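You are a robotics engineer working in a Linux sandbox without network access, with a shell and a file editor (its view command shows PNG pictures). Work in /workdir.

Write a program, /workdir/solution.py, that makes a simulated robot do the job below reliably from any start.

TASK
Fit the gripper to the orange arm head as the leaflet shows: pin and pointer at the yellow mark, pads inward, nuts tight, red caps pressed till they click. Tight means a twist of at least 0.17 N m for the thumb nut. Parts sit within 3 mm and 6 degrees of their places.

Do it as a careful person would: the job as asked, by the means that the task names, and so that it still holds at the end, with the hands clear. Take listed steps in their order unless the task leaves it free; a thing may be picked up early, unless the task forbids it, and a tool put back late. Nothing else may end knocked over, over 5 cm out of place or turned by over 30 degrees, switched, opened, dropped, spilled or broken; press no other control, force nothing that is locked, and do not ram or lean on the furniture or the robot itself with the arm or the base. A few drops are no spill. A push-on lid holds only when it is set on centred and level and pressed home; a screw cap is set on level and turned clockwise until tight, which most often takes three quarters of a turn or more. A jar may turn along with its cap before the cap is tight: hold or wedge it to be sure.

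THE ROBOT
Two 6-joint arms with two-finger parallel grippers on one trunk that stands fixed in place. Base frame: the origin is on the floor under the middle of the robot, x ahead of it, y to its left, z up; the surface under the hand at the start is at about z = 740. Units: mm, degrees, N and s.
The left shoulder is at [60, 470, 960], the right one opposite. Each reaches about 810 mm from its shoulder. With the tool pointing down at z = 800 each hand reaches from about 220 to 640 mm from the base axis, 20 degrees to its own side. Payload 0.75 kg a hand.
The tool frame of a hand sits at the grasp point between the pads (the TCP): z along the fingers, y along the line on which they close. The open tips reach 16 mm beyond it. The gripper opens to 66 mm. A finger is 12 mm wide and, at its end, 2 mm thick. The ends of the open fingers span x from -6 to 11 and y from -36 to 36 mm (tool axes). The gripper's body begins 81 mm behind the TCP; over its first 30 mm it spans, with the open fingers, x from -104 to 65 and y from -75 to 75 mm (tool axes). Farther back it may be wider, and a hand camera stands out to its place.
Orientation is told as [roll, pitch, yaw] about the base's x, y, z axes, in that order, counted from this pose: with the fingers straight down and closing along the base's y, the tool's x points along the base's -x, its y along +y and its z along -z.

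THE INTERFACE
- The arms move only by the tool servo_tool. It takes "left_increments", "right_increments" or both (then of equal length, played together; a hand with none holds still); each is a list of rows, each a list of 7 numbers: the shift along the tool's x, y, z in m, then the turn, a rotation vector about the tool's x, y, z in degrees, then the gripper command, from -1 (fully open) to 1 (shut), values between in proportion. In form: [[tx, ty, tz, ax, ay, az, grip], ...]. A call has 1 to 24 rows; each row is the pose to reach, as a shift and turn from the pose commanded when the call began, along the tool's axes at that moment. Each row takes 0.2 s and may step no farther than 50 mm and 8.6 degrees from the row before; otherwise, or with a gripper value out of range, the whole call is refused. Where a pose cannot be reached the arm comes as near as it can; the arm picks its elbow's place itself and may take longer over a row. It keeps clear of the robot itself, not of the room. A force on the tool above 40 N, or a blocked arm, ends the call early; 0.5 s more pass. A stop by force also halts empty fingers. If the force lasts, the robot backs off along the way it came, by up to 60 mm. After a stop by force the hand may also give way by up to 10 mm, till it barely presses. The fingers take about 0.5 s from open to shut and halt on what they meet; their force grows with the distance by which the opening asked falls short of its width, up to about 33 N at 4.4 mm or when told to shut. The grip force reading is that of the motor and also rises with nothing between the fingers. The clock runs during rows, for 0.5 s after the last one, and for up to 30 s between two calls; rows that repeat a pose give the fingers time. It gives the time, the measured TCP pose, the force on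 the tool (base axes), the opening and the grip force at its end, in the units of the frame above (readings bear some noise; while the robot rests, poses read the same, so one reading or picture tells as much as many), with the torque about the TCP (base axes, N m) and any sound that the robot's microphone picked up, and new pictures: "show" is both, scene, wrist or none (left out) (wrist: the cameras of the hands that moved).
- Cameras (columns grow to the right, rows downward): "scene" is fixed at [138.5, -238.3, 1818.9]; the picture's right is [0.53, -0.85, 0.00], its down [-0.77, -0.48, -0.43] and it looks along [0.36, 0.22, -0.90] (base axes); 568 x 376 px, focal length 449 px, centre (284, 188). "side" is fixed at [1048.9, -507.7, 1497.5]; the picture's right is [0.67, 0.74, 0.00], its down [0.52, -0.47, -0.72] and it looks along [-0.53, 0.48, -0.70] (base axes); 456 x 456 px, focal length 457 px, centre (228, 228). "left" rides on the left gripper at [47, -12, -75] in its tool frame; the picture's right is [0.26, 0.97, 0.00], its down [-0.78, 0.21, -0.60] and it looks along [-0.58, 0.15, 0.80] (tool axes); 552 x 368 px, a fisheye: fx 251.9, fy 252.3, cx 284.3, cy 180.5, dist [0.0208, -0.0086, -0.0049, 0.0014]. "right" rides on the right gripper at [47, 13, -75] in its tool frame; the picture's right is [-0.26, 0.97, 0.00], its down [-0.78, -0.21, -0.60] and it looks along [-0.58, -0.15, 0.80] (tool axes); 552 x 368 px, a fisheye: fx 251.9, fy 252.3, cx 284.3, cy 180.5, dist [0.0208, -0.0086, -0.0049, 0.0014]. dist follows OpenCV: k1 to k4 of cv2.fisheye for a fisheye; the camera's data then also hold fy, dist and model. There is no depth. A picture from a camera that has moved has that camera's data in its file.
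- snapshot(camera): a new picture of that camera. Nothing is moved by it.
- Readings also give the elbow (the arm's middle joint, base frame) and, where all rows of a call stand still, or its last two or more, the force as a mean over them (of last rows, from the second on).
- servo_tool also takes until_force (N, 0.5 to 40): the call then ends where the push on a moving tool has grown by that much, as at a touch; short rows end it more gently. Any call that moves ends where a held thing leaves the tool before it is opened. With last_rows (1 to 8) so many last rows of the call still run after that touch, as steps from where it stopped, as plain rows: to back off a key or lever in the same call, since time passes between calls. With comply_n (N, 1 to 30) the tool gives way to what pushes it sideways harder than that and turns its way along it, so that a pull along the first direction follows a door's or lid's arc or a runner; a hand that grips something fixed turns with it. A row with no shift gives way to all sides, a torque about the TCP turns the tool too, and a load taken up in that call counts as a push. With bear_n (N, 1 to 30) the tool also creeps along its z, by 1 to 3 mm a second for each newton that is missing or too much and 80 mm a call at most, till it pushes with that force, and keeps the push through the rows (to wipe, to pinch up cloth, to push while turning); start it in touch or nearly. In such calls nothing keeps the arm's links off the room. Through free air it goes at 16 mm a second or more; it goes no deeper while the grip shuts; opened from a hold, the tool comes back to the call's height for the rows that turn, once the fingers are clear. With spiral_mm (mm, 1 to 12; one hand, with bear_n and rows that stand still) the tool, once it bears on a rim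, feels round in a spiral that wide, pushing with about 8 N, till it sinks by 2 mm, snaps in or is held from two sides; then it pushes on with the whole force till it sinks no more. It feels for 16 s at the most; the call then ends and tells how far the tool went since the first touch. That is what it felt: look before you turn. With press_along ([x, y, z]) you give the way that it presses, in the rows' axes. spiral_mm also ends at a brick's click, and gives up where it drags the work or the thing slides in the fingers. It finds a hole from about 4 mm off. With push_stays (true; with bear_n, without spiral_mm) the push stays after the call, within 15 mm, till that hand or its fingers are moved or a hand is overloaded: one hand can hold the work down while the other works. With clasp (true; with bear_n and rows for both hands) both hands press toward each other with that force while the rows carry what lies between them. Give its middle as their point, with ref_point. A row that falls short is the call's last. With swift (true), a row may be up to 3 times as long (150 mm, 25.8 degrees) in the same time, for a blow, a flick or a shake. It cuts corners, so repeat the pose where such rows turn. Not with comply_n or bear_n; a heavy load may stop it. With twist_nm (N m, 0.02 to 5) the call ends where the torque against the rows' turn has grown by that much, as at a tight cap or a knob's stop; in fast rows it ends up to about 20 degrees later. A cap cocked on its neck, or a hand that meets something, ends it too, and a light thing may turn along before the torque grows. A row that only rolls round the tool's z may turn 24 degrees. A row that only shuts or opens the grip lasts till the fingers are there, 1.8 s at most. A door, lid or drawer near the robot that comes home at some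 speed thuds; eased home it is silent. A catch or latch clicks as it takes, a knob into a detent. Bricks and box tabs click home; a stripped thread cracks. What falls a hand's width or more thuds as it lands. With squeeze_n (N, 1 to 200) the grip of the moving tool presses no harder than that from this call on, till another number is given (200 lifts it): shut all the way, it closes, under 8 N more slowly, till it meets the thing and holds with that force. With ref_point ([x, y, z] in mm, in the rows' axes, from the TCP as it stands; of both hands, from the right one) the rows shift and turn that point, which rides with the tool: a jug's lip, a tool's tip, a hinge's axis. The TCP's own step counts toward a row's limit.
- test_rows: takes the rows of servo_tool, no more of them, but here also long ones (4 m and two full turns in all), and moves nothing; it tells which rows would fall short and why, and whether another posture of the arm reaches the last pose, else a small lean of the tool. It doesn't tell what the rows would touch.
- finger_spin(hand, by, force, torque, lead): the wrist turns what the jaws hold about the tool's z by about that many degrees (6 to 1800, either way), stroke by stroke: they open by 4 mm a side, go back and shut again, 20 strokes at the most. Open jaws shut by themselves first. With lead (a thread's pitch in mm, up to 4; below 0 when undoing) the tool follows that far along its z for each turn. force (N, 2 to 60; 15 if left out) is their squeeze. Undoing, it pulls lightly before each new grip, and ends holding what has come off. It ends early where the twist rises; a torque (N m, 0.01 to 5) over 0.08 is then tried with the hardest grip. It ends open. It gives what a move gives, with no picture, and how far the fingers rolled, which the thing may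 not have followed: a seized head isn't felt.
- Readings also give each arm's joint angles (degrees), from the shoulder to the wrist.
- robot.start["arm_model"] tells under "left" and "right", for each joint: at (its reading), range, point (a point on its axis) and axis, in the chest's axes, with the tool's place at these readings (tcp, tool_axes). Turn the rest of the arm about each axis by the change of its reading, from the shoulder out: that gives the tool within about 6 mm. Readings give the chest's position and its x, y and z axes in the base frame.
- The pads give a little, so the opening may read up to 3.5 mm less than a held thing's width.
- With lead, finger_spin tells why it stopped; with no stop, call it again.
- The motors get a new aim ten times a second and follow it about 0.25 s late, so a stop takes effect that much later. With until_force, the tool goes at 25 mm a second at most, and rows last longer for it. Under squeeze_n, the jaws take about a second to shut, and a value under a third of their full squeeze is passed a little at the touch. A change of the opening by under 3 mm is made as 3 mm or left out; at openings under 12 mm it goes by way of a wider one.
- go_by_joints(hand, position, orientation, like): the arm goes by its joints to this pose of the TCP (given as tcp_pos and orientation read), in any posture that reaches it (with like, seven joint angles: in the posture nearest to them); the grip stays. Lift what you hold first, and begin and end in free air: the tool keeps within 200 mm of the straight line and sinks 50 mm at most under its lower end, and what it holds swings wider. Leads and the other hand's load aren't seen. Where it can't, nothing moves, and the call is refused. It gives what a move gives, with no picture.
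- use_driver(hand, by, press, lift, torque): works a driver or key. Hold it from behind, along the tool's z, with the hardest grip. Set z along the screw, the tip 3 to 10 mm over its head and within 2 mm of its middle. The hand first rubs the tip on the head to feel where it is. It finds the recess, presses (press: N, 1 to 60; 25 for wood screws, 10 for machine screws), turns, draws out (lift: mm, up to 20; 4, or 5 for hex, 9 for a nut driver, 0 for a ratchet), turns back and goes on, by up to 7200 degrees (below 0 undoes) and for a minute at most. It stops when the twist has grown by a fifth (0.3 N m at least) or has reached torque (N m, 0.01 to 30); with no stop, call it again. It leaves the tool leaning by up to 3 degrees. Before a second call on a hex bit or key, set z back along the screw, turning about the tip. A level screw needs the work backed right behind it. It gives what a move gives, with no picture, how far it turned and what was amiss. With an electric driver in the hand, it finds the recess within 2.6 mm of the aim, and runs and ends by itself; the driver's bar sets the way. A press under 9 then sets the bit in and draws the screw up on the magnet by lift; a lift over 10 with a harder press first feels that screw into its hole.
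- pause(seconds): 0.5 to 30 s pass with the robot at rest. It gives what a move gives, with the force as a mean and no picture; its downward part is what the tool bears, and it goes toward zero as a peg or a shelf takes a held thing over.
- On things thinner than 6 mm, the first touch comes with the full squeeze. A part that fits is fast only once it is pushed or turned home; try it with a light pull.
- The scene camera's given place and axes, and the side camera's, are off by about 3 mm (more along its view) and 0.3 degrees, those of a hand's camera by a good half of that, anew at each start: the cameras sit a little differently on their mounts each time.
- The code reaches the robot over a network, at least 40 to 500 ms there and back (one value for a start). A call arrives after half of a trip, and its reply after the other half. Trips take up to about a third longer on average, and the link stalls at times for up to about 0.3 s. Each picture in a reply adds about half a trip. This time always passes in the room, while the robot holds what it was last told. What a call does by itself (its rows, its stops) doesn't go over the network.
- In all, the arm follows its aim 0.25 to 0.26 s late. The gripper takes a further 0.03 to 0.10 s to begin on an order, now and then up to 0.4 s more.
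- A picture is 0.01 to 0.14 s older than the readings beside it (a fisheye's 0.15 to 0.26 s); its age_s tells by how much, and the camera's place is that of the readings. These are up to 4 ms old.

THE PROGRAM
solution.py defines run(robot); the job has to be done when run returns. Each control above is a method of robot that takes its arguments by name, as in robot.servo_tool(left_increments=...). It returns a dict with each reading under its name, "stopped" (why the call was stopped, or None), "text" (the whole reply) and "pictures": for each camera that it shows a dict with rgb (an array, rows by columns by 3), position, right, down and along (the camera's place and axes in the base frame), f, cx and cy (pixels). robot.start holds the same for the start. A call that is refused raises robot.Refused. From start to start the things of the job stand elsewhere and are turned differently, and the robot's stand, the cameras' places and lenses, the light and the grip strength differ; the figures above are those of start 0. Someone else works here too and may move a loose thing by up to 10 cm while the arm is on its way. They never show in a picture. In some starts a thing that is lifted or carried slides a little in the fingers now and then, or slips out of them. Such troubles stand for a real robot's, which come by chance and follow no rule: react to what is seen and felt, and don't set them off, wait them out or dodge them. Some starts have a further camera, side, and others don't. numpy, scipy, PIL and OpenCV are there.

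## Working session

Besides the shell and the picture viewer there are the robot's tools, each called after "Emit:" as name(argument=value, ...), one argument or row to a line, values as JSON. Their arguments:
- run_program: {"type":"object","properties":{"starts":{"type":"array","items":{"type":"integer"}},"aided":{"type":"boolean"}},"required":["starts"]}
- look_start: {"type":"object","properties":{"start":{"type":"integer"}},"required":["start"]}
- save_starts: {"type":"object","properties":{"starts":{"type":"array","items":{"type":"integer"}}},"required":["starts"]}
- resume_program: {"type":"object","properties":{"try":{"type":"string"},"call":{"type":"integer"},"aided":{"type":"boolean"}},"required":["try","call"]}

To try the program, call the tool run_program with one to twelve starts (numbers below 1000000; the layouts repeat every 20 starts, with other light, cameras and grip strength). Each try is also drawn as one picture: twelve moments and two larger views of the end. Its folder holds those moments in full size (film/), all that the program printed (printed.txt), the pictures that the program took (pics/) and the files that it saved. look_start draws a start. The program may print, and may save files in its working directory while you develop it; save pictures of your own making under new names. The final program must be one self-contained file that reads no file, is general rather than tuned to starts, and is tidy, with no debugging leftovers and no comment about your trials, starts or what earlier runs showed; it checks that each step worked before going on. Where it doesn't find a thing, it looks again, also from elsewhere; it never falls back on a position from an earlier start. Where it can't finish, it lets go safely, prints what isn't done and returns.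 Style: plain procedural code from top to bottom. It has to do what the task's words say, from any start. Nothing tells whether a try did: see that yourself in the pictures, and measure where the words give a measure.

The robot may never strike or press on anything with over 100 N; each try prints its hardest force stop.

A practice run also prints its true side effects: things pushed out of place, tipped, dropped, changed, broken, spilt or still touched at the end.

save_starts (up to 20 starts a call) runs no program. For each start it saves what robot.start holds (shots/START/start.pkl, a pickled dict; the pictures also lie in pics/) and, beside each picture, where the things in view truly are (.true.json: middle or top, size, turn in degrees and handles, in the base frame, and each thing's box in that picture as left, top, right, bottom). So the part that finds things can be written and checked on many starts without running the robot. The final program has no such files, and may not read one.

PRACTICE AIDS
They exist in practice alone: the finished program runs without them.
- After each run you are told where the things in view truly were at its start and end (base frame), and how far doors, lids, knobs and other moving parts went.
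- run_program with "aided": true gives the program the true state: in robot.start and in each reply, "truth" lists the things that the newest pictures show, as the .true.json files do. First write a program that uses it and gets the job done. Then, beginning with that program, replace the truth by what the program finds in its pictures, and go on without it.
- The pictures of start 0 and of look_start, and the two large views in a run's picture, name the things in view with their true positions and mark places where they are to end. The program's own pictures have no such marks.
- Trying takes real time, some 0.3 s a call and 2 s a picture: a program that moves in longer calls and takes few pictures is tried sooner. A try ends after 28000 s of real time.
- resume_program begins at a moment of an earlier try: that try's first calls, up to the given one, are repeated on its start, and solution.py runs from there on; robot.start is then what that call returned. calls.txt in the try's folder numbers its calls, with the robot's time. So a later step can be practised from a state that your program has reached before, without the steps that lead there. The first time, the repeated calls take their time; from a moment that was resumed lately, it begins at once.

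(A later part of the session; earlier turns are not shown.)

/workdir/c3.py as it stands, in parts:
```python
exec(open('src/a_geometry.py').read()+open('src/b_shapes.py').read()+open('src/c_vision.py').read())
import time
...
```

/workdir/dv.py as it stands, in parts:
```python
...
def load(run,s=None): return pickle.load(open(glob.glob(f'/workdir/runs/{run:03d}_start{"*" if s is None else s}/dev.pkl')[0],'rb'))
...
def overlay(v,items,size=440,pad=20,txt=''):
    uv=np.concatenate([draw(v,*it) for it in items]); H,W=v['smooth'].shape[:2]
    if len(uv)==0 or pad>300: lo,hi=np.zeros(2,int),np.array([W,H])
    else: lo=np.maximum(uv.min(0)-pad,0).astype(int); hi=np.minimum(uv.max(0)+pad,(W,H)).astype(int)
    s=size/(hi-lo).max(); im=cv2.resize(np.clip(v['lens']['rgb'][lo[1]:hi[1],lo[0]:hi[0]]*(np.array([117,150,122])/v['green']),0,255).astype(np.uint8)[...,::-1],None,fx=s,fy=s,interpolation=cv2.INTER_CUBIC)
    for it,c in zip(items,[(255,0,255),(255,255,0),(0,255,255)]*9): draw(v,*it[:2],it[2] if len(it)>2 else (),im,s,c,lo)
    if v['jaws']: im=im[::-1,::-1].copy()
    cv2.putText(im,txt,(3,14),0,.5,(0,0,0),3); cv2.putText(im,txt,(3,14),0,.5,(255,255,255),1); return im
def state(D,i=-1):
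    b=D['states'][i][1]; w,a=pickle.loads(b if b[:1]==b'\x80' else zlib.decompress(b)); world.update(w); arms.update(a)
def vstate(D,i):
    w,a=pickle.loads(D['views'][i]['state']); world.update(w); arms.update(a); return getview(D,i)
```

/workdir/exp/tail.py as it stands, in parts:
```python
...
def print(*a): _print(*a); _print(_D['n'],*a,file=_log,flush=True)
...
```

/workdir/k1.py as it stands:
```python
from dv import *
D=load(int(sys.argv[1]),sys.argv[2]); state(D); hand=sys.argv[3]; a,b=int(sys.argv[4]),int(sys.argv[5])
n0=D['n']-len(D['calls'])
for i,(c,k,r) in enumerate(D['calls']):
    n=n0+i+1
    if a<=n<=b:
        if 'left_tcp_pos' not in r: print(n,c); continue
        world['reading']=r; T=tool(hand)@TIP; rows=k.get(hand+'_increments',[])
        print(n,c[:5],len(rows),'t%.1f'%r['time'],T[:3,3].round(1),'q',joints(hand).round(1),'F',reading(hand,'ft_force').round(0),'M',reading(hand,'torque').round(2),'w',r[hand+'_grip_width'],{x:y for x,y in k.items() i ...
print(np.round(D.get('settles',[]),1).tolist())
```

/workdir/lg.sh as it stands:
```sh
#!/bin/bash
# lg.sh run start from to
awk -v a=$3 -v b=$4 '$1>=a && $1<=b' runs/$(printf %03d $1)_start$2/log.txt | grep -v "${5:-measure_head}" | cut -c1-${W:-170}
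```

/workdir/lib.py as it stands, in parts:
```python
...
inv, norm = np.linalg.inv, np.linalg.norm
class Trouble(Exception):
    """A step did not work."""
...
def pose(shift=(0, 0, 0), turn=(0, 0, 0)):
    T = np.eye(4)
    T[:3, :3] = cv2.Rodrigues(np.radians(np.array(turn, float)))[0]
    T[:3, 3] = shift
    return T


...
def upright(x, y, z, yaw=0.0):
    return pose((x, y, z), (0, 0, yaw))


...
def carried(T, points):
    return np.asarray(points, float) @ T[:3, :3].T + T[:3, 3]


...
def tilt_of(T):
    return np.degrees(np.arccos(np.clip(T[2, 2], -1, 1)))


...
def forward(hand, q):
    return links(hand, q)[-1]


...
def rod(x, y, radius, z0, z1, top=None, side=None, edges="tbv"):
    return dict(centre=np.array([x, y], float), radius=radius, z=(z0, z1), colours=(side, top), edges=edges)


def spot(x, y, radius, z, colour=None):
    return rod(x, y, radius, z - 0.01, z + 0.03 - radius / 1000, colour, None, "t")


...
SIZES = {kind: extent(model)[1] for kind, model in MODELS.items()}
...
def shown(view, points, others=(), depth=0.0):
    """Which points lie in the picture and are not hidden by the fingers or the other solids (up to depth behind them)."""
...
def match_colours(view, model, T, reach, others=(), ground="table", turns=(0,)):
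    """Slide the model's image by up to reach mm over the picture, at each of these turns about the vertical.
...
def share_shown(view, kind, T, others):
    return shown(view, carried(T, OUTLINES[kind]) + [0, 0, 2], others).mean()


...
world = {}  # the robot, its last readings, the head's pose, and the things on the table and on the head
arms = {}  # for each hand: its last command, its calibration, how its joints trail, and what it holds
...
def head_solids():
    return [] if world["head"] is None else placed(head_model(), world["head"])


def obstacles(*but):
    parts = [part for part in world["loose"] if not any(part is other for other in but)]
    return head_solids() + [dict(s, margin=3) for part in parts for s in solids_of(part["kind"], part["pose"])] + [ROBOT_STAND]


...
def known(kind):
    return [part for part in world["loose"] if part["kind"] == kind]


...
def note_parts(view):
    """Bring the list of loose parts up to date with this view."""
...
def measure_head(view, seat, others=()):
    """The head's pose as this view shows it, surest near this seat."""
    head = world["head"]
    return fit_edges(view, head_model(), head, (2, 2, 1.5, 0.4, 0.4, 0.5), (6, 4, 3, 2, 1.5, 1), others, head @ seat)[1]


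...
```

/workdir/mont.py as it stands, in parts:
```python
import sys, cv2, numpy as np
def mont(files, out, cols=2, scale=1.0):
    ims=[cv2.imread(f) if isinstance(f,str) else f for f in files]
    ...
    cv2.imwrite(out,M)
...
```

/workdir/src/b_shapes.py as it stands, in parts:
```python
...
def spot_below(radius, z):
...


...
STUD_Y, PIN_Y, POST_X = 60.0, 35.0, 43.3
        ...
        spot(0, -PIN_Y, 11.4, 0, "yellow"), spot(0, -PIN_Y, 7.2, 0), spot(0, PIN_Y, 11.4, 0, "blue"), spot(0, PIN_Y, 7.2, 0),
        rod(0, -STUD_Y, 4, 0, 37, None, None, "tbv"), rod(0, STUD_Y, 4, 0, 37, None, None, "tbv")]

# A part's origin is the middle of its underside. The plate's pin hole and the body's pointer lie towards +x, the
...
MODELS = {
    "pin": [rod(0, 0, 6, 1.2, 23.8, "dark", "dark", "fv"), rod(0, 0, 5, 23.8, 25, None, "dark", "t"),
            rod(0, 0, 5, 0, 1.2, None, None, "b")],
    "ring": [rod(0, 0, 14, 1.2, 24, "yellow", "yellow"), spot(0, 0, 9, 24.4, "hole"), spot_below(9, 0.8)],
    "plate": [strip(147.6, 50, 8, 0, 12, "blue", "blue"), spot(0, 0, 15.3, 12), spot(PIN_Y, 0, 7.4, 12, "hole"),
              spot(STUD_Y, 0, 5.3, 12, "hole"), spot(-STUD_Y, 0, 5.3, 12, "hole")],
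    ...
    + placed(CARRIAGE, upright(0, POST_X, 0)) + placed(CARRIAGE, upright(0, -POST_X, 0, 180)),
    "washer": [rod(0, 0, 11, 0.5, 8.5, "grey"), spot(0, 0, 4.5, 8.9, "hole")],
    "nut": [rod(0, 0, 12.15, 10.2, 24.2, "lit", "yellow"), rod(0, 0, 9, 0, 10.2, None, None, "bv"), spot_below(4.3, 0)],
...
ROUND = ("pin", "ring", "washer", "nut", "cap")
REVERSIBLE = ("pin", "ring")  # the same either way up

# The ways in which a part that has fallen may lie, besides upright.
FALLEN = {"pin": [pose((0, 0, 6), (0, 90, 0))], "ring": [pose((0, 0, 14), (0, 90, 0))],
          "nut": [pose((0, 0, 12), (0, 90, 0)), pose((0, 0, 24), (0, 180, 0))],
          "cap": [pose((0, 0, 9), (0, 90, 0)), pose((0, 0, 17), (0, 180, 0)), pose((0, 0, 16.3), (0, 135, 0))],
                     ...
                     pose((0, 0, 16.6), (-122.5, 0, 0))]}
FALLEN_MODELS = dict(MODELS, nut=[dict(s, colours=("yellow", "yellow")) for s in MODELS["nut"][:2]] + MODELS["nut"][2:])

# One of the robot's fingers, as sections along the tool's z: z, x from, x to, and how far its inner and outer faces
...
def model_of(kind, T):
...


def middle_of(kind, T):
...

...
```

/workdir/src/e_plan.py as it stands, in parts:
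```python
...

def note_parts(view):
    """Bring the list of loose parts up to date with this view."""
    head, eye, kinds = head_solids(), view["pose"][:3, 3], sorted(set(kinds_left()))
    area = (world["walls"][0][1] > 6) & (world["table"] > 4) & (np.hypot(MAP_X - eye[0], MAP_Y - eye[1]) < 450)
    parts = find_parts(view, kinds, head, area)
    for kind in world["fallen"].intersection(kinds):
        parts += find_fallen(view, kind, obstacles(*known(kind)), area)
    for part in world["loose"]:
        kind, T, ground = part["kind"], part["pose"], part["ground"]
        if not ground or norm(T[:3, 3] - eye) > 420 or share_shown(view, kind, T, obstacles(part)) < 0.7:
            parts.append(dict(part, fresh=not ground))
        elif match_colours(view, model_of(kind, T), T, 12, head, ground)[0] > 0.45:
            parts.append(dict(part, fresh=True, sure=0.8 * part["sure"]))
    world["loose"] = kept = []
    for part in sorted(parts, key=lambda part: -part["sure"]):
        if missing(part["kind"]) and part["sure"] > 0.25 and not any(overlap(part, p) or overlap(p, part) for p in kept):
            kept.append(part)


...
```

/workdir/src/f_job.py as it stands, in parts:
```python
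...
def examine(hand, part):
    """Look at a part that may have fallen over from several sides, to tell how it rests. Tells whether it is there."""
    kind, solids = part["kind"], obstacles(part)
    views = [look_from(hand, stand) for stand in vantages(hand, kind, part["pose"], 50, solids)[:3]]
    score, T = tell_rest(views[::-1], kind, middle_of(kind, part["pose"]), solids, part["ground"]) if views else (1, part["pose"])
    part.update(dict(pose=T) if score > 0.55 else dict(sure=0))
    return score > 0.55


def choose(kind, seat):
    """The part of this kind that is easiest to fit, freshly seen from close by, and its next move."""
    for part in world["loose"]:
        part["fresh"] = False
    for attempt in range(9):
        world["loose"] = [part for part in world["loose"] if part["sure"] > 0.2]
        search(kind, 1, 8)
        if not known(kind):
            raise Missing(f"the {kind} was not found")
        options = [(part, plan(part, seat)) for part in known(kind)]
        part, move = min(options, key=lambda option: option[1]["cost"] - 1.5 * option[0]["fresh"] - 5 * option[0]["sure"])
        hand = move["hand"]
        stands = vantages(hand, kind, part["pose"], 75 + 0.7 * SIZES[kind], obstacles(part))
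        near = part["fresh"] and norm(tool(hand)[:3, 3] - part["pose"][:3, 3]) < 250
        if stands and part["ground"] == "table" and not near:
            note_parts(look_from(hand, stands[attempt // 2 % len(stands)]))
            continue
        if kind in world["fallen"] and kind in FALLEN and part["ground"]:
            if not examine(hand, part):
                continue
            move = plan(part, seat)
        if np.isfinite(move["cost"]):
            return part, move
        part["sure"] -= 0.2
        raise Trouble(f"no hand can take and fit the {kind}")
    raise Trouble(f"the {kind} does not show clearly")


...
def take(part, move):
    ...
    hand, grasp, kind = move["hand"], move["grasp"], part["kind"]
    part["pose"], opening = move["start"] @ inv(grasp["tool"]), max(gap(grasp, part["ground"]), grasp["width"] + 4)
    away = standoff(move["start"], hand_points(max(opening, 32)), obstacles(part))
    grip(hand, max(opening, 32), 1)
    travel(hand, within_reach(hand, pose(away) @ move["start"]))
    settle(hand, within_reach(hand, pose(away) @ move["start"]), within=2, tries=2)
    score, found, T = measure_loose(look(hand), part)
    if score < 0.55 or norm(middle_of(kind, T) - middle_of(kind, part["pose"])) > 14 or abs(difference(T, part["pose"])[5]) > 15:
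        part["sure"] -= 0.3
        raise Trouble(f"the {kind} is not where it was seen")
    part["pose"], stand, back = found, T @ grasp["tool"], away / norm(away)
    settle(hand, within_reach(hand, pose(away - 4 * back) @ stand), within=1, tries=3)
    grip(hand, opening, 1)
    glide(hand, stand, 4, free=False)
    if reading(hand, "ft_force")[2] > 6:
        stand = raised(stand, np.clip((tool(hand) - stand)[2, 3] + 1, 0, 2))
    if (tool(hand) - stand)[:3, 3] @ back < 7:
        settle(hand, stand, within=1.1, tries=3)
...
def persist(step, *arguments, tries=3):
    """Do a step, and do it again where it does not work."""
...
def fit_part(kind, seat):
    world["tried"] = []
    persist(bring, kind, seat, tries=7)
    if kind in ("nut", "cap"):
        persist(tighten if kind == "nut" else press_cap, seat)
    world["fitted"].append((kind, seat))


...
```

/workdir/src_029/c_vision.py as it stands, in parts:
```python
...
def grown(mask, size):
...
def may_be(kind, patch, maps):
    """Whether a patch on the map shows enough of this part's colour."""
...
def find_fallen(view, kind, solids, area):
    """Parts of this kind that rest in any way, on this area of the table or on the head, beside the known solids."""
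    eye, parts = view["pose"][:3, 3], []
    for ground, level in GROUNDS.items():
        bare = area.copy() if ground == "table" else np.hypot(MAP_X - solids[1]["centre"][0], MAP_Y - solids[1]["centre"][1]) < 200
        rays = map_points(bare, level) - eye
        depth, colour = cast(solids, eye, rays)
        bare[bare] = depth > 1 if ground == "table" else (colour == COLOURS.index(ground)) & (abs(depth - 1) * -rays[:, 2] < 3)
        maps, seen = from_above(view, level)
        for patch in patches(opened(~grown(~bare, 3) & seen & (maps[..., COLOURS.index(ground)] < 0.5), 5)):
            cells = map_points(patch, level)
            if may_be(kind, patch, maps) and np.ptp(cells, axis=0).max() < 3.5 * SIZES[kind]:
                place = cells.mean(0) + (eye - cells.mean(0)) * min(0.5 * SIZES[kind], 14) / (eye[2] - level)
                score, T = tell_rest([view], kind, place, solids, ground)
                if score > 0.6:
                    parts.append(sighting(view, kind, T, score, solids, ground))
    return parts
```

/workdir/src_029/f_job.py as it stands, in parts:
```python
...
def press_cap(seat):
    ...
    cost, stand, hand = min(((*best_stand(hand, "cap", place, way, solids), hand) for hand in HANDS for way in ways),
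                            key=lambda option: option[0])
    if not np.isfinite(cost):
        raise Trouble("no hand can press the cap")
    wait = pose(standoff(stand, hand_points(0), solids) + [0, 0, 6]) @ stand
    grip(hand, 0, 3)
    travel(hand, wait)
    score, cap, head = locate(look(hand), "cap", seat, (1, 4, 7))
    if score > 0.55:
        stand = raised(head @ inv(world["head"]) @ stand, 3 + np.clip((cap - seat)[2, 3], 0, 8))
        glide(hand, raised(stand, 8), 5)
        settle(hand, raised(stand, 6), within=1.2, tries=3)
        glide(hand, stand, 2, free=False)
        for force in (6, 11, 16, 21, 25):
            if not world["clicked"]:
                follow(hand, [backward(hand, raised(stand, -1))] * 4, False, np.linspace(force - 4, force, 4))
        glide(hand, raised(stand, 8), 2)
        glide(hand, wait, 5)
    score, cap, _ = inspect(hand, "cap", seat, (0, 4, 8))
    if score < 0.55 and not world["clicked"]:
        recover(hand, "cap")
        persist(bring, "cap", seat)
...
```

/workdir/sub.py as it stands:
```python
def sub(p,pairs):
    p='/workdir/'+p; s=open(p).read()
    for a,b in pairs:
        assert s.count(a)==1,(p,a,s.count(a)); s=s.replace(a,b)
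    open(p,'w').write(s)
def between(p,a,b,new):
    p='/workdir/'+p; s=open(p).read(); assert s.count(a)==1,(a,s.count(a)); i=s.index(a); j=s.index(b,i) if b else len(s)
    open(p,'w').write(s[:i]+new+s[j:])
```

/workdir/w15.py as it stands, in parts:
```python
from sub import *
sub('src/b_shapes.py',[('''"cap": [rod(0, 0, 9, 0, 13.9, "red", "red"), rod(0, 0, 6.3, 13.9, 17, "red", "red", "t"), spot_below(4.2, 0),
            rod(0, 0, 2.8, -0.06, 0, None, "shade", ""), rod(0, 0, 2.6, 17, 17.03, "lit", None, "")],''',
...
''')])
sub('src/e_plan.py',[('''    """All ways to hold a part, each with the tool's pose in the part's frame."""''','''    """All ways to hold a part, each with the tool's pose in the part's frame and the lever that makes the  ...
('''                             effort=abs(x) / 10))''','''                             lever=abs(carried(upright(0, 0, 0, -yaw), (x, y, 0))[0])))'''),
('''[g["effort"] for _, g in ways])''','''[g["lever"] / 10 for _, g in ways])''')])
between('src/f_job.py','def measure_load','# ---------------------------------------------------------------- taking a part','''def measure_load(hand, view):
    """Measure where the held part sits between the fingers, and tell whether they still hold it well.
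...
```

```bash
cd /workdir && export OMP_NUM_THREADS=1 && ./lg.sh 31 181 228 321; python k1.py 31 181 right 316 328 | cut -c1-220 | head -14
```

```text
 231 note_parts v48 nu0.85(528,-184) ca0.75(670,-175) fi0.69(589,-283)
 231 choose ==== nut <528.7 -184.1 739.8 y0.0 t0.0> right lean18 cost4.5  t425
 235 part v49 0.06 [-0.1 -1.  -0.  -0.  -0.  -0. ] 
235 Trying again: the nut is not where it was seen
 238 note_parts v50 nu0.87(455,-119) nu0.82(439,-163) ca0.81(422,-229) ca0.68(671,-175)
 238 choose ==== nut <455.3 -119.1 740.0 y0.0 t0.0> right lean30 cost5.9  t438
 242 part v51 0.93 [ 0.2  0.3 -0.1  0.   0.  -0. ] 
 249 load v52 f1.00 (tight 0.82 wide 0.84) [-0.3  0.4  0.5 -0.  -0.   0. ] w22.9 t0.3 
 252 load v53 f1.00 (tight 0.86 wide 0.87) [ 0.1  0.1 -0.   0.  -0.  -0. ] w22.9 t0.3 
 253 lower 11.0 () -> 11.3 xy[ 0.1 -1.5]
 254 lower 10.8 () -> 10.7 xy[ 0.3 -0.5]
 255 lower 6.0 (2.5,) -> 7.2 xy[ 0.1 -0. ]
 256 turn 40 Mz0.07 w22.9 
 258 start_thread True
 258 enter True 
 261 locate v54 0.89 [0.  0.  7.6] e [0.89 0.89] c [0.98 0.98] 
 261 longest_stroke left 40 lean 31
 261 longest_stroke right 136 lean 24
 264 locate v55 0.88 [-0.  -0.   7.6] e [0.88 0.88 0.5 ] c [0.93 0.93 0.56] 
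 268 turn 136 Mz0.11 w22.9 
 272 turn 136 Mz0.06 w22.9 
 276 turn 136 Mz0.05 w22.9 
 280 turn 136 Mz0.11 w22.9 
 284 turn 136 Mz0.08 w23.2 
 288 turn 136 Mz0.08 w22.9 
 292 turn 136 Mz0.11 w23.2 
 296 turn 136 Mz0.10 w22.6 
 300 turn 136 Mz0.06 w23.2 
 304 turn 136 Mz0.10 w22.6 
 308 turn 136 Mz0.04 w23.2 
 312 turn 136 Mz0.10 w22.6 
 316 turn 8 Mz0.09 w23.2 
 317 turn 8 Mz0.10 w23.2 
 318 turn 8 Mz0.10 w23.2 
 319 turn 8 Mz0.10 w23.2 
 320 turn 104 Mz0.08 w23.2 
316 servo 1 t619.1 [488.1 -42.7 882. ] q [ 37.4  52.5  40.5  23.4  80.1 -75.2] F [10.  6.  0.] M [-0.07  0.18  0.09] w 23.2 {}  
317 servo 1 t620.0 [487.7 -42.5 882.2] q [ 37.8  48.8  47.4  22.8  73.9 -69.3] F [ 9.  7. -0.] M [-0.16  0.13  0.1 ] w 23.2 {}  
318 servo 1 t620.8 [487.6 -42.4 882.2] q [ 38.3  46.   52.7  21.8  68.6 -62.6] F [7. 5. 1.] M [-0.17  0.16  0.1 ] w 23.2 {}  
319 servo 1 t621.7 [487.5 -42.6 882.1] q [ 39.   43.6  57.2  20.1  63.8 -55.3] F [7. 5. 1.] M [-0.02  0.31  0.1 ] w 23.2 {}  
320 servo 13 t625.0 [487.5 -41.6 881.8] q [ 52.5  50.7  43.9 -23.3  77.   71.9] F [-6. -9. -0.] M [0.27 0.   0.08] w 23.2 {}  
321 servo 2 t626.2 [487.7 -41.1 882.9] q [ 52.6  50.9  43.4 -23.4  77.3  72. ] F [-5. -8. -2.] M [ 0.03 -0.03  0.07] w 34.1 {}  
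322 servo 19 t630.6 [487.4 -40.7 882.5] q [ 37.4  57.3  30.9  23.5  87.2 -79.8] F [-8. -4.  0.] M [-0.08 -0.01 -0.06] w 34.1 {}  
323 servo 2 t631.7 [487.9 -43.6 878. ] q [ 37.1  57.7  31.1  23.8  87.4 -80.6] F [2. 3. 2.] M [-0.08  0.05 -0.05] w 34.1 {}  
324 servo 2 t632.7 [491.4 -40.  898.9] q [ 37.2  57.4  27.8  23.8  89.  -79.6] F [-6. -5. -1.] M [ 0.03 -0.05  0.07] w 34.1 {}  
325 servo 3 t634.2 [491.7 -38.9 896.9] q [ 37.2  57.2  28.6  23.8  88.1 -79.6] F [8. 4. 3.] M [-0.15  0.06  0.01] w 0.0 {}  
326 servo 1 t635.2 [493.3 -38.  897.4] q [ 37.2  57.1  28.7  23.7  87.6 -79.6] F [8. 6. 3.] M [ 0.04  0.01 -0.05] w 33.8 {}  
327 servo 7 t637.3 [484.8 -45.3 923.4] q [ 37.2  54.2  29.3  23.5  90.7 -77.8] F [ 0. -0. -2.] M [ 0.01 -0.05  0.03] w 34.1 {}  
328 snapshot
[[0.0, 1.2], [1.0, 0.9], [0.0, 0.7], [2.0, 0.9], [0.0, 1.0], [0.0, 1.7], [2.0, 0.9], [2.0, 1.0], [1.0, 0.8], [0.0, 1.2], [1.0, 0.8], [1.0, 0.8], [1.0, 0.3], [1.0, 1.7], [0.0, 1.3], [0.0, 1.8], [2.0, 0.2], [2.0, 0.8], [1.
```

```bash
cd /workdir && export OMP_NUM_THREADS=1 && cp -r src src_031 && cat > z4.py <<'E'
from dv import *
out=[]
for run,s in ((31,205),(31,180),(31,183),(31,191)):
    D=load(run,s)
    for i in range(1,18):
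        v=vstate(D,i)
        if not v['jaws']: continue
        world['fitted']=[]
        T=measure_head(v,np.eye(4)) if 0 else None
        state(D,-1); world['fitted']=[]
        hand='left' if np.allclose(v['tool'][:3,3],forward('left',v['joints'])[:3,3],atol=60) else 'right'
        v['tool']=forward(hand,v['joints']+arms[hand]['offsets']); v['pose']=v['tool']@arms[hand]['mount']
        H=world['head']
        for x in (-93,152):
            for y in (-94,94):
                m=[rod(0,0,6,0,6,'grey'),spot(0,0,3,6.2,'hole')]
                T=H@upright(x,y,-90)
                if norm(T[:3,3]-v['pose'][:3,3])>330 or not shown(v,carried(T,[[0,0,8]]),head_solids()).all(): continue
                sc,F=match_colours(v,m,T,10,(),'dark')
                if sc>.6: out.append((x,y,*(inv(H)@F)[:2,3],sc))
out=np.array(out)
for x in (-93,152):
    for y in (-94,94):
        o=out[(out[:,0]==x)&(out[:,1]==y)]; print(x,y,len(o),np.median(o[:,2:],0) if len(o) else '', o[:,2:4].std(0) if len(o) else '')
E
python z4.py
```

```text
-93 -94 2 [-91.51 -85.35   0.84] [2.23 8.19]
-93 94 4 [-88.54  91.68   0.92] [1.93 7.1 ]
152 -94 1 [137.62 -89.27   0.93] [0. 0.]
152 94 0  
```

```bash
cd /workdir && export OMP_NUM_THREADS=1 && cat > w16.py <<'E'
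from sub import *
sub('src/b_shapes.py',[
('''        rod(0, -STUD_Y, 4, 0, 37, None, None, "tbv"), rod(0, STUD_Y, 4, 0, 37, None, None, "tbv")]
''','''        rod(0, -STUD_Y, 4, 0, 37), rod(0, STUD_Y, 4, 0, 37),
        *(rod(x, y, 12, -90, -85, None, None, "") for x in (-92, 152) for y in (-93, 93))]
'''),
('''spot(0, 0, 4.5, 8.9, "hole")],''','''spot(0, 0, 4.5, 8.9, "hole"), spot_below(4.5, 0.1)],'''),
('''REVERSIBLE = ("pin", "ring") ''','''REVERSIBLE = ("pin", "ring", "washer") '''),
('''"ring": [pose((0, 0, 14), (0, 90, 0))],
''','''"ring": [pose((0, 0, 14), (0, 90, 0))], "washer": [pose((0, 0, 11), (0, 90, 0))],
'''),
('''FALLEN_MODELS = dict(MODELS, nut=[dict(s, colours=("yellow", "yellow")) for s in MODELS["nut"][:2]] + MODELS["nut"][2:])
''','''FALLEN_MODELS = dict(MODELS, nut=[dict(s, colours=("yellow", "yellow")) for s in MODELS["nut"][:2]] + MODELS["nut"][2:],
                     washer=[rod(0, 0, 11, 0.5, 8.5, None, "grey"), spot(0, 0, 4.5, 8.9), spot_below(4.5, 0.1)])
'''),
])
E
python w16.py && ./b.sh full && cat > z5.py <<'E'
from dv import *
D=load(31,205); ims=[]
for i in list(range(44,48))+list(range(54,71)):
    v=vstate(D,i); world['fallen'].add('washer')
    world['loose']=[p for p in world['loose'] if p['kind']!='washer']
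    t=time.time()
    note_parts(v)
    T=pose((297,-45,751),(0,0,144))@pose(turn=(0,90,0))@pose((0,0,-4.5))
    print(i,'%.1fs'%(time.time()-t),'shown %.2f d%.0f'%(share_shown(v,'washer',T,head_solids()),norm(T[:3,3]-v['pose'][:3,3])),[(middle_of('washer',p['pose']).round(0),round(tilt_of(p['pose'])),p['ground'],round(p['sure'],2)) for p in known('washer')])
    for p in known('washer'):
        if abs(p['pose'][1,3]+45)<30: ims.append(overlay(v,[(model_of('washer',p['pose']),p['pose'])],size=300,pad=15,txt=str(i)))
mont(ims,'view/a.png',4)
E
python z5.py
```

```text
Traceback (most recent call last):
  File "/workdir/z5.py", line 7, in <module>
    note_parts(v)
    ~~~~~~~~~~^^^
  File "<string>", line 1081, in note_parts
KeyError: 'walls'
```

View /workdir/view/a.png

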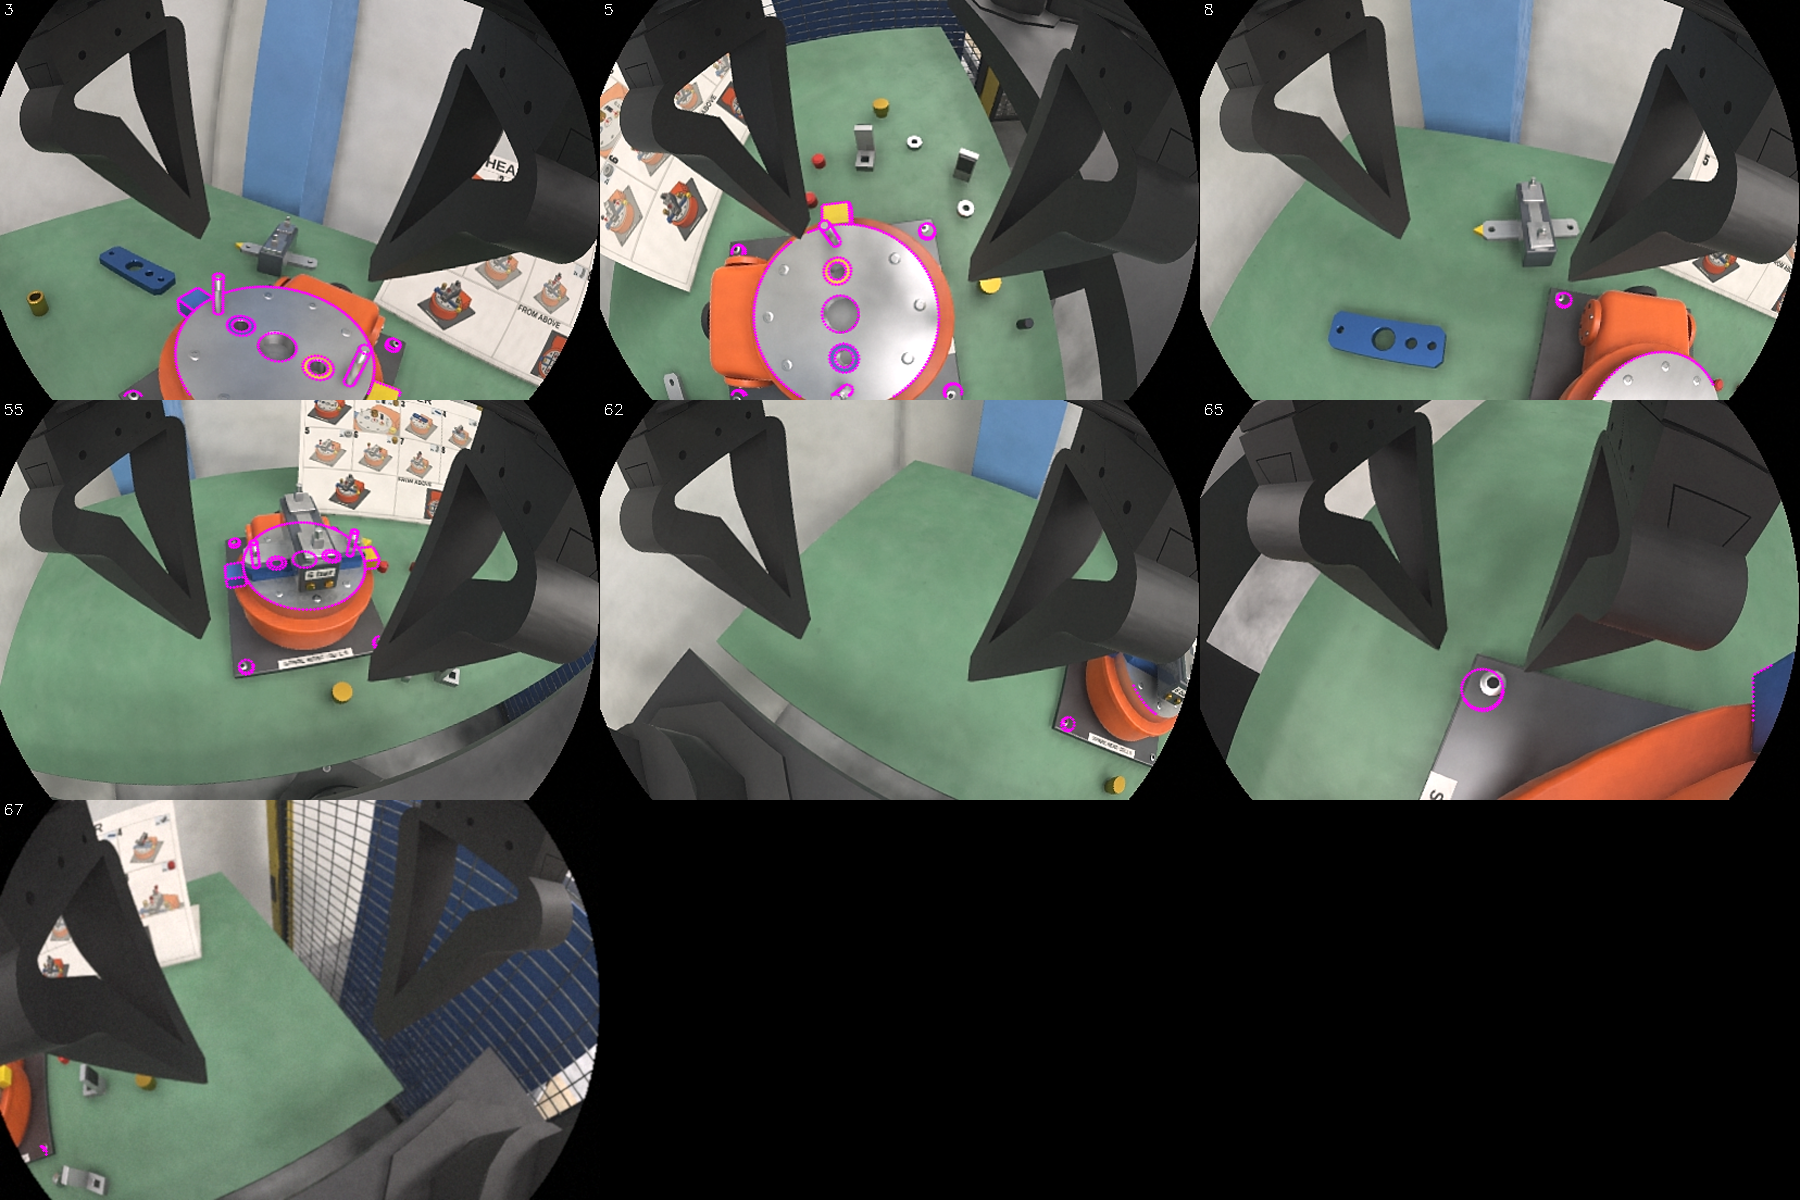

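```bash
cd /workdir && export OMP_NUM_THREADS=1 && sed -i 's/^D=load(31,205); ims=\[\]/D=load(31,205); ims=[]; state(D)/' z5.py && python z5.py
```

```text
44 3.3s shown 0.75 d122 [(array([298., -44., 751.]), 90, 'table', np.float64(0.6))]
45 5.9s shown 1.00 d241 [(array([ 340., -158.,  744.]), 0, 'table', np.float64(0.8)), (array([295., -41., 751.]), 90, 'table', np.float64(0.73))]
46 6.6s shown 1.00 d231 [(array([ 340., -157.,  744.]), 0, 'table', np.float64(0.84)), (array([294., -41., 751.]), 90, 'table', np.float64(0.8))]
47 6.6s shown 0.00 d213 [(array([ 344., -159.,  744.]), 0, 'table', np.float64(0.71)), (array([ 587., -372.,  751.]), 90, 'table', np.float64(0.6))]
54 2.3s shown 0.00 d290 []
55 4.8s shown 0.00 d388 []
56 5.8s shown 1.00 d375 [(array([295., -42., 751.]), 90, 'table', np.float64(0.73))]
57 6.4s shown 0.00 d394 [(array([684.,  25., 751.]), 90, 'table', np.float64(0.64))]
58 3.5s shown 0.00 d384 []
59 7.8s shown 1.00 d348 [(array([297., -44., 751.]), 90, 'table', np.float64(0.66))]
60 8.5s shown 0.79 d337 [(array([296., -43., 751.]), 90, 'table', np.float64(0.57))]
61 4.4s shown 0.00 d359 [(array([397.,  35., 851.]), 90, 'grey', np.float64(0.6))]
62 2.3s shown 0.00 d522 [(array([386.,  93., 851.]), 90, 'grey', np.float64(0.45))]
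63 1.7s shown 0.00 d510 []
64 2.6s shown 0.00 d522 [(array([677.,  21., 751.]), 90, 'table', np.float64(0.52))]
65 2.0s shown 0.00 d234 []
66 3.2s shown 0.00 d239 []
67 3.3s shown 0.04 d454 [(array([ 585., -378.,  751.]), 90, 'table', np.float64(0.55))]
68 3.8s shown 0.00 d441 [(array([ 587., -377.,  751.]), 90, 'table', np.float64(0.65))]
69 3.1s shown 0.00 d454 [(array([ 589., -375.,  751.]), 90, 'table', np.float64(0.68))]
70 4.2s shown 1.00 d148 [(array([295., -41., 751.]), 90, 'table', np.float64(0.73))]
```

```bash
cd /workdir && export OMP_NUM_THREADS=1 && cat > w17.py <<'E'
from sub import *
sub('src/b_shapes.py',[
('''washer=[rod(0, 0, 11, 0.5, 8.5, None, "grey"), spot(0, 0, 4.5, 8.9), spot_below(4.5, 0.1)])
''','''washer=[rod(0, 0, 11, 0.5, 8.5, "shade", "grey"), rod(0, 0, 11, 0.44, 0.5, None, "shade", ""),
                             spot(0, 0, 4.5, 8.9), spot_below(4.5, 0.1)])
'''),
])
E
python w17.py && ./b.sh full && python z5.py
```

```text
44 3.0s shown 0.75 d122 [(array([294., -41., 751.]), 90, 'table', np.float64(0.65))]
45 5.5s shown 1.00 d241 [(array([ 340., -158.,  744.]), 0, 'table', np.float64(0.8)), (array([294., -41., 751.]), 90, 'table', np.float64(0.72))]
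46 6.5s shown 1.00 d231 [(array([ 340., -157.,  744.]), 0, 'table', np.float64(0.84)), (array([295., -41., 751.]), 90, 'table', np.float64(0.78))]
47 7.0s shown 0.00 d213 [(array([ 344., -159.,  744.]), 0, 'table', np.float64(0.71))]
54 2.3s shown 0.00 d290 []
55 5.1s shown 0.00 d388 []
56 6.4s shown 1.00 d375 [(array([295., -41., 751.]), 90, 'table', np.float64(0.68))]
57 7.0s shown 0.00 d394 [(array([685.,  25., 751.]), 90, 'table', np.float64(0.6))]
58 4.2s shown 0.00 d384 []
59 8.8s shown 1.00 d348 [(array([298., -46., 751.]), 90, 'table', np.float64(0.65))]
60 9.7s shown 0.79 d337 [(array([296., -43., 751.]), 90, 'table', np.float64(0.53))]
61 5.3s shown 0.00 d359 [(array([404.,  51., 851.]), 90, 'grey', np.float64(0.47))]
62 2.2s shown 0.00 d522 [(array([386.,  93., 851.]), 90, 'grey', np.float64(0.46))]
63 1.4s shown 0.00 d510 []
64 2.7s shown 0.00 d522 [(array([684.,  33., 751.]), 90, 'table', np.float64(0.53))]
65 2.3s shown 0.00 d234 []
66 3.4s shown 0.00 d239 []
67 3.5s shown 0.04 d454 []
68 4.4s shown 0.00 d441 [(array([ 586., -377.,  751.]), 90, 'table', np.float64(0.56))]
69 3.0s shown 0.00 d454 [(array([ 589., -375.,  751.]), 90, 'table', np.float64(0.63))]
70 4.8s shown 1.00 d148 [(array([295., -41., 751.]), 90, 'table', np.float64(0.73))]
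```

View /workdir/view/a.png

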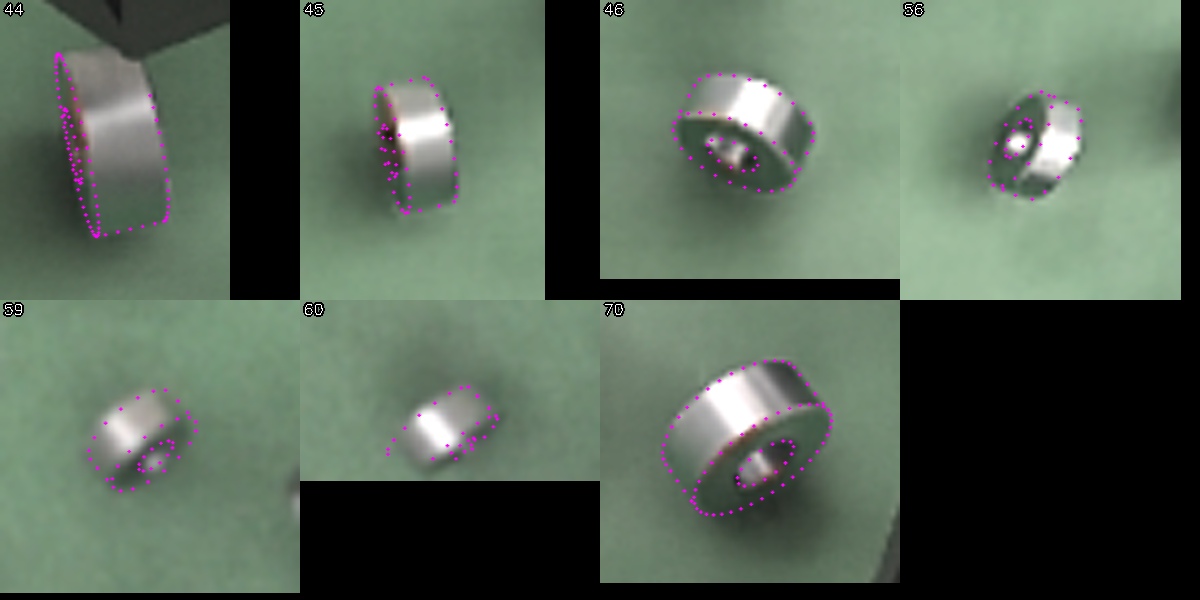

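```bash
cd /workdir && export OMP_NUM_THREADS=1 && cat > w18.py <<'E'
from sub import *
sub('src/c_vision.py',[
('''        bare = area.copy() if ground == "table" else np.hypot(''','''        bare = grown(area, 40) if ground == "table" else np.hypot('''),
('''            if may_be(kind, patch, maps) and np.ptp(cells, axis=0).max() < 3.5 * SIZES[kind]:''',
 '''            if area[patch].mean() > 0.4 and may_be(kind, patch, maps) and np.ptp(cells, axis=0).max() < 3.5 * SIZES[kind]:'''),
])
sub('src/e_plan.py',[
('''def note_parts(view):''','''def doubt(part, share):
    """Trust this part less, and likewise any fallen part that shows in its place later on."""
    part["sure"] *= share
    world["doubts"].append(middle_of(part["kind"], part["pose"]))


def note_parts(view):'''),
('''        parts += find_fallen(view, kind, obstacles(*known(kind)), area)
''','''        for part in find_fallen(view, kind, obstacles(*known(kind)), area):
            doubts = sum(norm(middle_of(kind, part["pose"]) - place) < 20 for place in world["doubts"])
            parts.append(dict(part, sure=part["sure"] * 0.65 ** doubts))
'''),
])
sub('src/f_job.py',[
('''    part.update(dict(pose=T) if score > 0.55 else dict(sure=0))
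    return score > 0.55
''','''    if score > 0.55:
        part["pose"] = T
    else:
        doubt(part, 0)
    return score > 0.55
'''),
('''        part["sure"] -= 0.2
        raise Trouble(f"no hand can take and fit the {kind}")
''','''        doubt(part, 0)
        raise Trouble(f"no hand can take and fit the {kind}")
'''),
('''        part["sure"] -= 0.3
        raise''','''        doubt(part, 0.55)
        raise'''),
('''    world["tried"] = []
    persist(bring''','''    world.update(tried=[], doubts=[])
    persist(bring'''),
])
E
python w18.py && ./b.sh full && sed -i 's/world\[.fallen.\].add(.washer.)/&; world["doubts"]=[]/' z5.py && python z5.py; cat exp/full.py | head -80
```

```text
44 3.0s shown 0.75 d122 [(array([294., -41., 751.]), 90, 'table', np.float64(0.65))]
45 4.8s shown 1.00 d241 [(array([ 340., -158.,  744.]), 0, 'table', np.float64(0.8)), (array([294., -41., 751.]), 90, 'table', np.float64(0.72))]
46 6.3s shown 1.00 d231 [(array([ 340., -157.,  744.]), 0, 'table', np.float64(0.84)), (array([295., -41., 751.]), 90, 'table', np.float64(0.78))]
47 5.8s shown 0.00 d213 [(array([ 344., -159.,  744.]), 0, 'table', np.float64(0.71))]
54 2.2s shown 0.00 d290 []
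55 4.5s shown 0.00 d388 []
56 5.2s shown 1.00 d375 [(array([295., -41., 751.]), 90, 'table', np.float64(0.68))]
57 5.9s shown 0.00 d394 []
58 3.3s shown 0.00 d384 []
59 7.9s shown 1.00 d348 [(array([298., -46., 751.]), 90, 'table', np.float64(0.65))]
60 8.4s shown 0.79 d337 [(array([296., -43., 751.]), 90, 'table', np.float64(0.53))]
61 4.3s shown 0.00 d359 [(array([404.,  51., 851.]), 90, 'grey', np.float64(0.47))]
62 2.3s shown 0.00 d522 [(array([386.,  93., 851.]), 90, 'grey', np.float64(0.46))]
63 1.6s shown 0.00 d510 []
64 1.9s shown 0.00 d522 []
65 2.1s shown 0.00 d234 []
66 3.4s shown 0.00 d239 []
67 3.2s shown 0.04 d454 []
68 3.8s shown 0.00 d441 []
69 2.3s shown 0.00 d454 []
70 4.6s shown 1.00 d148 [(array([295., -41., 751.]), 90, 'table', np.float64(0.73))]
```

```bash
cd /workdir && cat b.sh; ls exp; cat exp/tail.py; head -c 300 exp/blob.py; ls *.py *.sh | tr '\n' ' '; sed -n 195,203p runs/031_start205/calls.txt | cut -c1-200
```

```text
#!/bin/bash
cd /workdir; cat src/*.py > lib.py; if [ -n "$1" ]; then cat lib.py exp/tail.py exp/blob.py exp/$1.py > solution.py; else cp lib.py solution.py; fi; python -m py_compile solution.py
blob.py
e1.py
e2.py
e3.py
e4.py
full.py
inject.py
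lib0.py
t1.py
t10.py
t11.py
t12.py
t13.py
t2.py
t3.py
t4.py
t5.py
t6.py
t7.py
t8.py
t9.py
tail.py


# ======== development wrapper ========
import pickle as _pk, time as _tm, traceback as _tb, base64 as _b64, zlib as _zl
np.set_printoptions(precision=2,suppress=True,linewidth=200)
_D=dict(calls=[],fits=[],views=[],states=[],n=0,ev=[]); _T={}; _log=open('log.txt','w'); _print=print
def print(*a): _print(*a); _print(_D['n'],*a,file=_log,flush=True)
def _say(*a): _print(' %d'%_D['n'],*a,file=_log,flush=True)
_NAME={'centring ring':'ring','index pin':'pin','adaptor plate':'plate','gripper body':'body','thick washer':'washer','gripper finger':'finger','thumb nut':'nut','lock cap':'cap'}
_ask=ask
def ask(control,**k):
    r=_ask(control,**k); _D['n']+=1
    _D['calls'].append((control,k,{a:b for a,b in r.items() if a!='pictures'}))
    if 'out of reach' in r.get('text',''): _say('  [short]',r['text'][r['text'].index('out of reach')+45:].split('\n')[0][:130])
    if r.get('stopped'): _say('  [st]',r['stopped'][:110])
    if r.get('heard'): _say('  [heard]',r['heard'])
    return r
_look=look
def look(c):
    v=_look(c); v['id']=len(_D['views']); _D['views'].append(dict({k:x for k,x in v.items() if k not in('maps','smooth')},cam=c,call=_D['n'],green=np.median(world['greens'].get(c,[np.array([117.,150,122])]),0),truth=_D['calls'][-1][2].get('truth'),state=_pack())); return v
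def _pack(): return _pk.dumps(({k:v for k,v in world.items() if k not in('robot','reading','walls','table','sightings','greens')},arms))
def _state():
    w={k:v for k,v in world.items() if k not in('robot','reading')}; _D['states'].append((_D['n'],_zl.compress(_pk.dumps((w,arms)))))
def _restore(robot,blob):
    w,a=_pk.loads(_zl.decompress(_b64.b64decode(blob))); world.update(w,robot=robot,reading=robot.start,clicked=False); arms.update(a); _D['n']=_N0; _D['calls'].append(('start',{},{k:x for k,x in robot.start.items() if k!='pictures'}))
def _truth(kind=None):
    for c in _D['calls'][::-1]:
        if c[2].get('truth'): return [(_NAME[t['name']],t['centre'],t['yaw'],t['tilt'],t['foot_top_z'][0]) for t in c[2]['truth'] if t['name'] in _NAME and kind in (None,_NAME[t['name']])]
    return []
def _tr(kind,T):
    ts=_truth(kind)
    if not ts: return ''
    t=min(ts,key=lambda t:norm(np.array(t[1])-T[:3,3])); return 'TRUE %s y%d t%d'%(' '.join('%d'%x for x in t[1]),t[2],t[3])
def _guard(f,robot):
    try: f(robot)
    except Exception: print(_tb.format_exc()[-1200:])
    _pk.dump(_D,open('dev.pkl','wb')); print('calls',_D['n'],'views',len(_D['views']),'cpu %.0f'%_tm.process_time(),'time',world['reading']['time'],'settle',np.mean(_D.get('settles',[0]),0))
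def _f(x):
    if isinstance(x,np.ndarray) and x.shape==(4,4): return '<%.1f %.1f %.1f y%.1f t%.1f>'%(*x[:3,3],yaw_of(x),tilt_of(x))
    if isinstance(x,(tuple,list)): return ' '.join(map(_f,x))
    if isinstance(x,np.ndarray): return str(np.round(x,1))
    return '%.2f'%x if isinstance(x,float) else str(x)[:40]
def _trace(name,fmt):
    f=globals()[name]
    def g(*a,**k):
        r=f(*a,**k); t=fmt(r,*a)
        if t is not None: _say(name,t)
        return r
    globals()[name]=g
_fe=fit_edges
def fit_edges(*a,**k):
    r=_fe(*a,**k); _T.setdefault('f',[]).append(r[0]); return r
_trace('choose',lambda r,*a:'==== %s %s %s lean%d cost%.1f %s t%.0f'%(a[0],_f(r[0]['pose']),r[1]['hand'],r[1]['grasp']['lean'],r[1]['cost'],'RELAY'+_f(r[1]['end']@inv(r[1]['grasp']['tool'])) if r[1]['ground'] else '',world['reading']['time']))
_ml=measure_load
def measure_load(h,v):
    a=arms[h]['load']['pose']; _T['f']=[]; r=_ml(h,v); L=arms[h]['load']; T=v['tool']@L['pose']
    _say('load v%d f%.2f (tight %.2f wide %.2f)'%(v['id'],r,_T['f'][0],max(_T['f'][1:])),_f(twist(inv(TIP)@L['pose']@inv(a)@TIP)),'w%.1f'%reading(h,'grip_width'),'t%.1f'%tilt_of(T),_tr(L['kind'],T)); return r
_trace('measure_head',lambda r,v,seat,*a:'f%.2f '%_T['f'][-1]+_f(difference(r@seat,world['head']@seat)))
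_lw=lower
_trace('lower',lambda r,h,p,z,*a:'%.1f %s -> %.1f xy%s'%(z,a,r,_f((inv(p)@tool(h)@arms[h]['load']['pose'])[:2,3])))
_mc=match_colours
def match_colours(*a,**k):
    r=_mc(*a,**k); _T.setdefault('c',[]).append(r[0]); _T['c']=_T['c'][-20:]; return r
_lo=locate
def locate(v,k,near,heights=(0,)):
    r=_lo(v,k,near,heights); n=len(heights); _say('locate v%d %.2f '%(v['id'],r[0])+_f(twist(inv(near)@r[1])[:3]),'e',np.round(_T['f'][-n:][:4],2),'c',np.round(_T['c'][-n:][:4],2),_tr(k,r[2]@r[1])); return r
_trace('enter',lambda r,h,p:str(r)+' '+_tr(arms[h]['load']['kind'],p))
_trace('start_thread',lambda r,h,p:str(r))
_trace('turn',lambda r,h,p,a,*b:'%d Mz%.2f w%.1f %s'%(a,r,reading(h,'grip_width'),_tr('nut',p)))
_trace('longest_stroke',lambda r,h,p:'%s %d lean %d'%(h,8*len(r[0])-8,r[1]))
_trace('sight_head',lambda r,h,v:'%s %s f%.2f'%(h,r,_T['f'][-1])+_f(world['head']))
_trace('tell_rest',lambda r,vs,k,*a:_f(r)+_tr(k,r[1]) if len(vs)>1 else None)
_trace('find_head',lambda r,*a:_f(r))
_trace('note_parts',lambda r,v:'v%d '%v['id']+' '.join('%s%.2f(%d,%d%s)'%(p['kind'][:2],p['sure'],*p['pose'][:2,3],'' if p['pose'][2,2]>.9 and p['ground']=='table' else ' t%d %s'%(tilt_of(p['pose']),p['ground'])) for p in world['loose'] if p.get('fresh')))
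_mp=measure_part
def measure_part(v,k,T,o,g='table'):
    r=_mp(v,k,T,o,g)
    if _sys._getframe(1).f_code.co_name in('measure_loose',): _say('part v%d %.2f'%(v['id'],r[0]),_f(difference(r[1],T)),_tr(k,T))
    return r
import sys as _sys
def _txt(r): return ' | '.join(l for l in r['text'].split('\n') if not l.startswith(('left_','right_','time','chest','left joints','right joints','stopped')))[:300].replace('tool went since the first touch','')
def _q(h,i):
    w=world['reading']; world['reading']=[c[2] for c in _D['calls'] if 'left_tcp_pos' in c[2]][i]; q=read_joints(h); world['reading']=w; return q
_se=settle
def settle(h,g,*a,**k):
    n=_D['n']; r=_se(h,g,*a,**k); _D.setdefault('settles',[]).append((_D['n']-n,r)); return r
_fo=follow
def follow(h,path,free=True,push=0.0,**k):
    r=_fo(h,path,free,push,**k)
    if _sys._getframe(1).f_code.co_name=='press_cap': _say('press',np.max(push),_f(difference(tool(h)@TIP,forward(h,path[-1])@TIP)),'F',_f(reading(h,'ft_force')),_tr('cap',tool(h)@TIP))
    return r
_li=lift
def lift(h,z):
    a=tool(h); k=arms[h]['load']['kind']; _li(h,z)
    if k=='body': _say('lift over%.1f -> %.1f'%(overload(h,a,k),overload(h,tool(h),k)),_f((tool(h)-a)[:3,3]))
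_fp=fit_part
def fit_part(kind,seat): _state(); _fp(kind,seat)
_run=run
def run(robot): _guard(_run,robot)
an1.py b.sh c1.py c2.py c3.py c4.py c5.py dev.py dv.py e1.py e2.py e3.py e4.py e5.py e6.py e7.py e8.py g1.py g10.py g2.py g3.py g4.py g5.py g6.py g7.py g8.py g9.py geo.py j1.py j2.py j3.py j4.py k1.py k2.py k3.py l1.py lg.sh lib.py m1.py m2.py m3.py mk.py mk2.py mont.py o1.py p1.py p2.py p3.py p4.py p5.py plot.py q1.py q2.py q3.py q4.py q5.py r1.py s1.py s2.py s3.py s4.py smoke.py solution.py sub.py v1.py v2.py v3.py v4.py v5.py v6.py w1.py w10.py w11.py w12.py w13.py w14.py w15.py w16.py w17.py w18.py w2.py w3.py w4.py w5.py w6.py w7.py w8.py w9.py x1.py x2.py x3.py x4.py x5.py x6.py x7.py y1.py y2.py y3.py y4.py y5.py y6.py y7.py y8.py y9.py z1.py z2.py z3.py z4.py z5.py z6.py 195 388.0 s servo_tool
196 389.2 s servo_tool
197 390.9 s servo_tool
198 393.6 s servo_tool
199 393.8 s snapshot
200 396.0 s servo_tool
201 397.6 s servo_tool
202 397.8 s snapshot
203 404.7 s servo_tool
```

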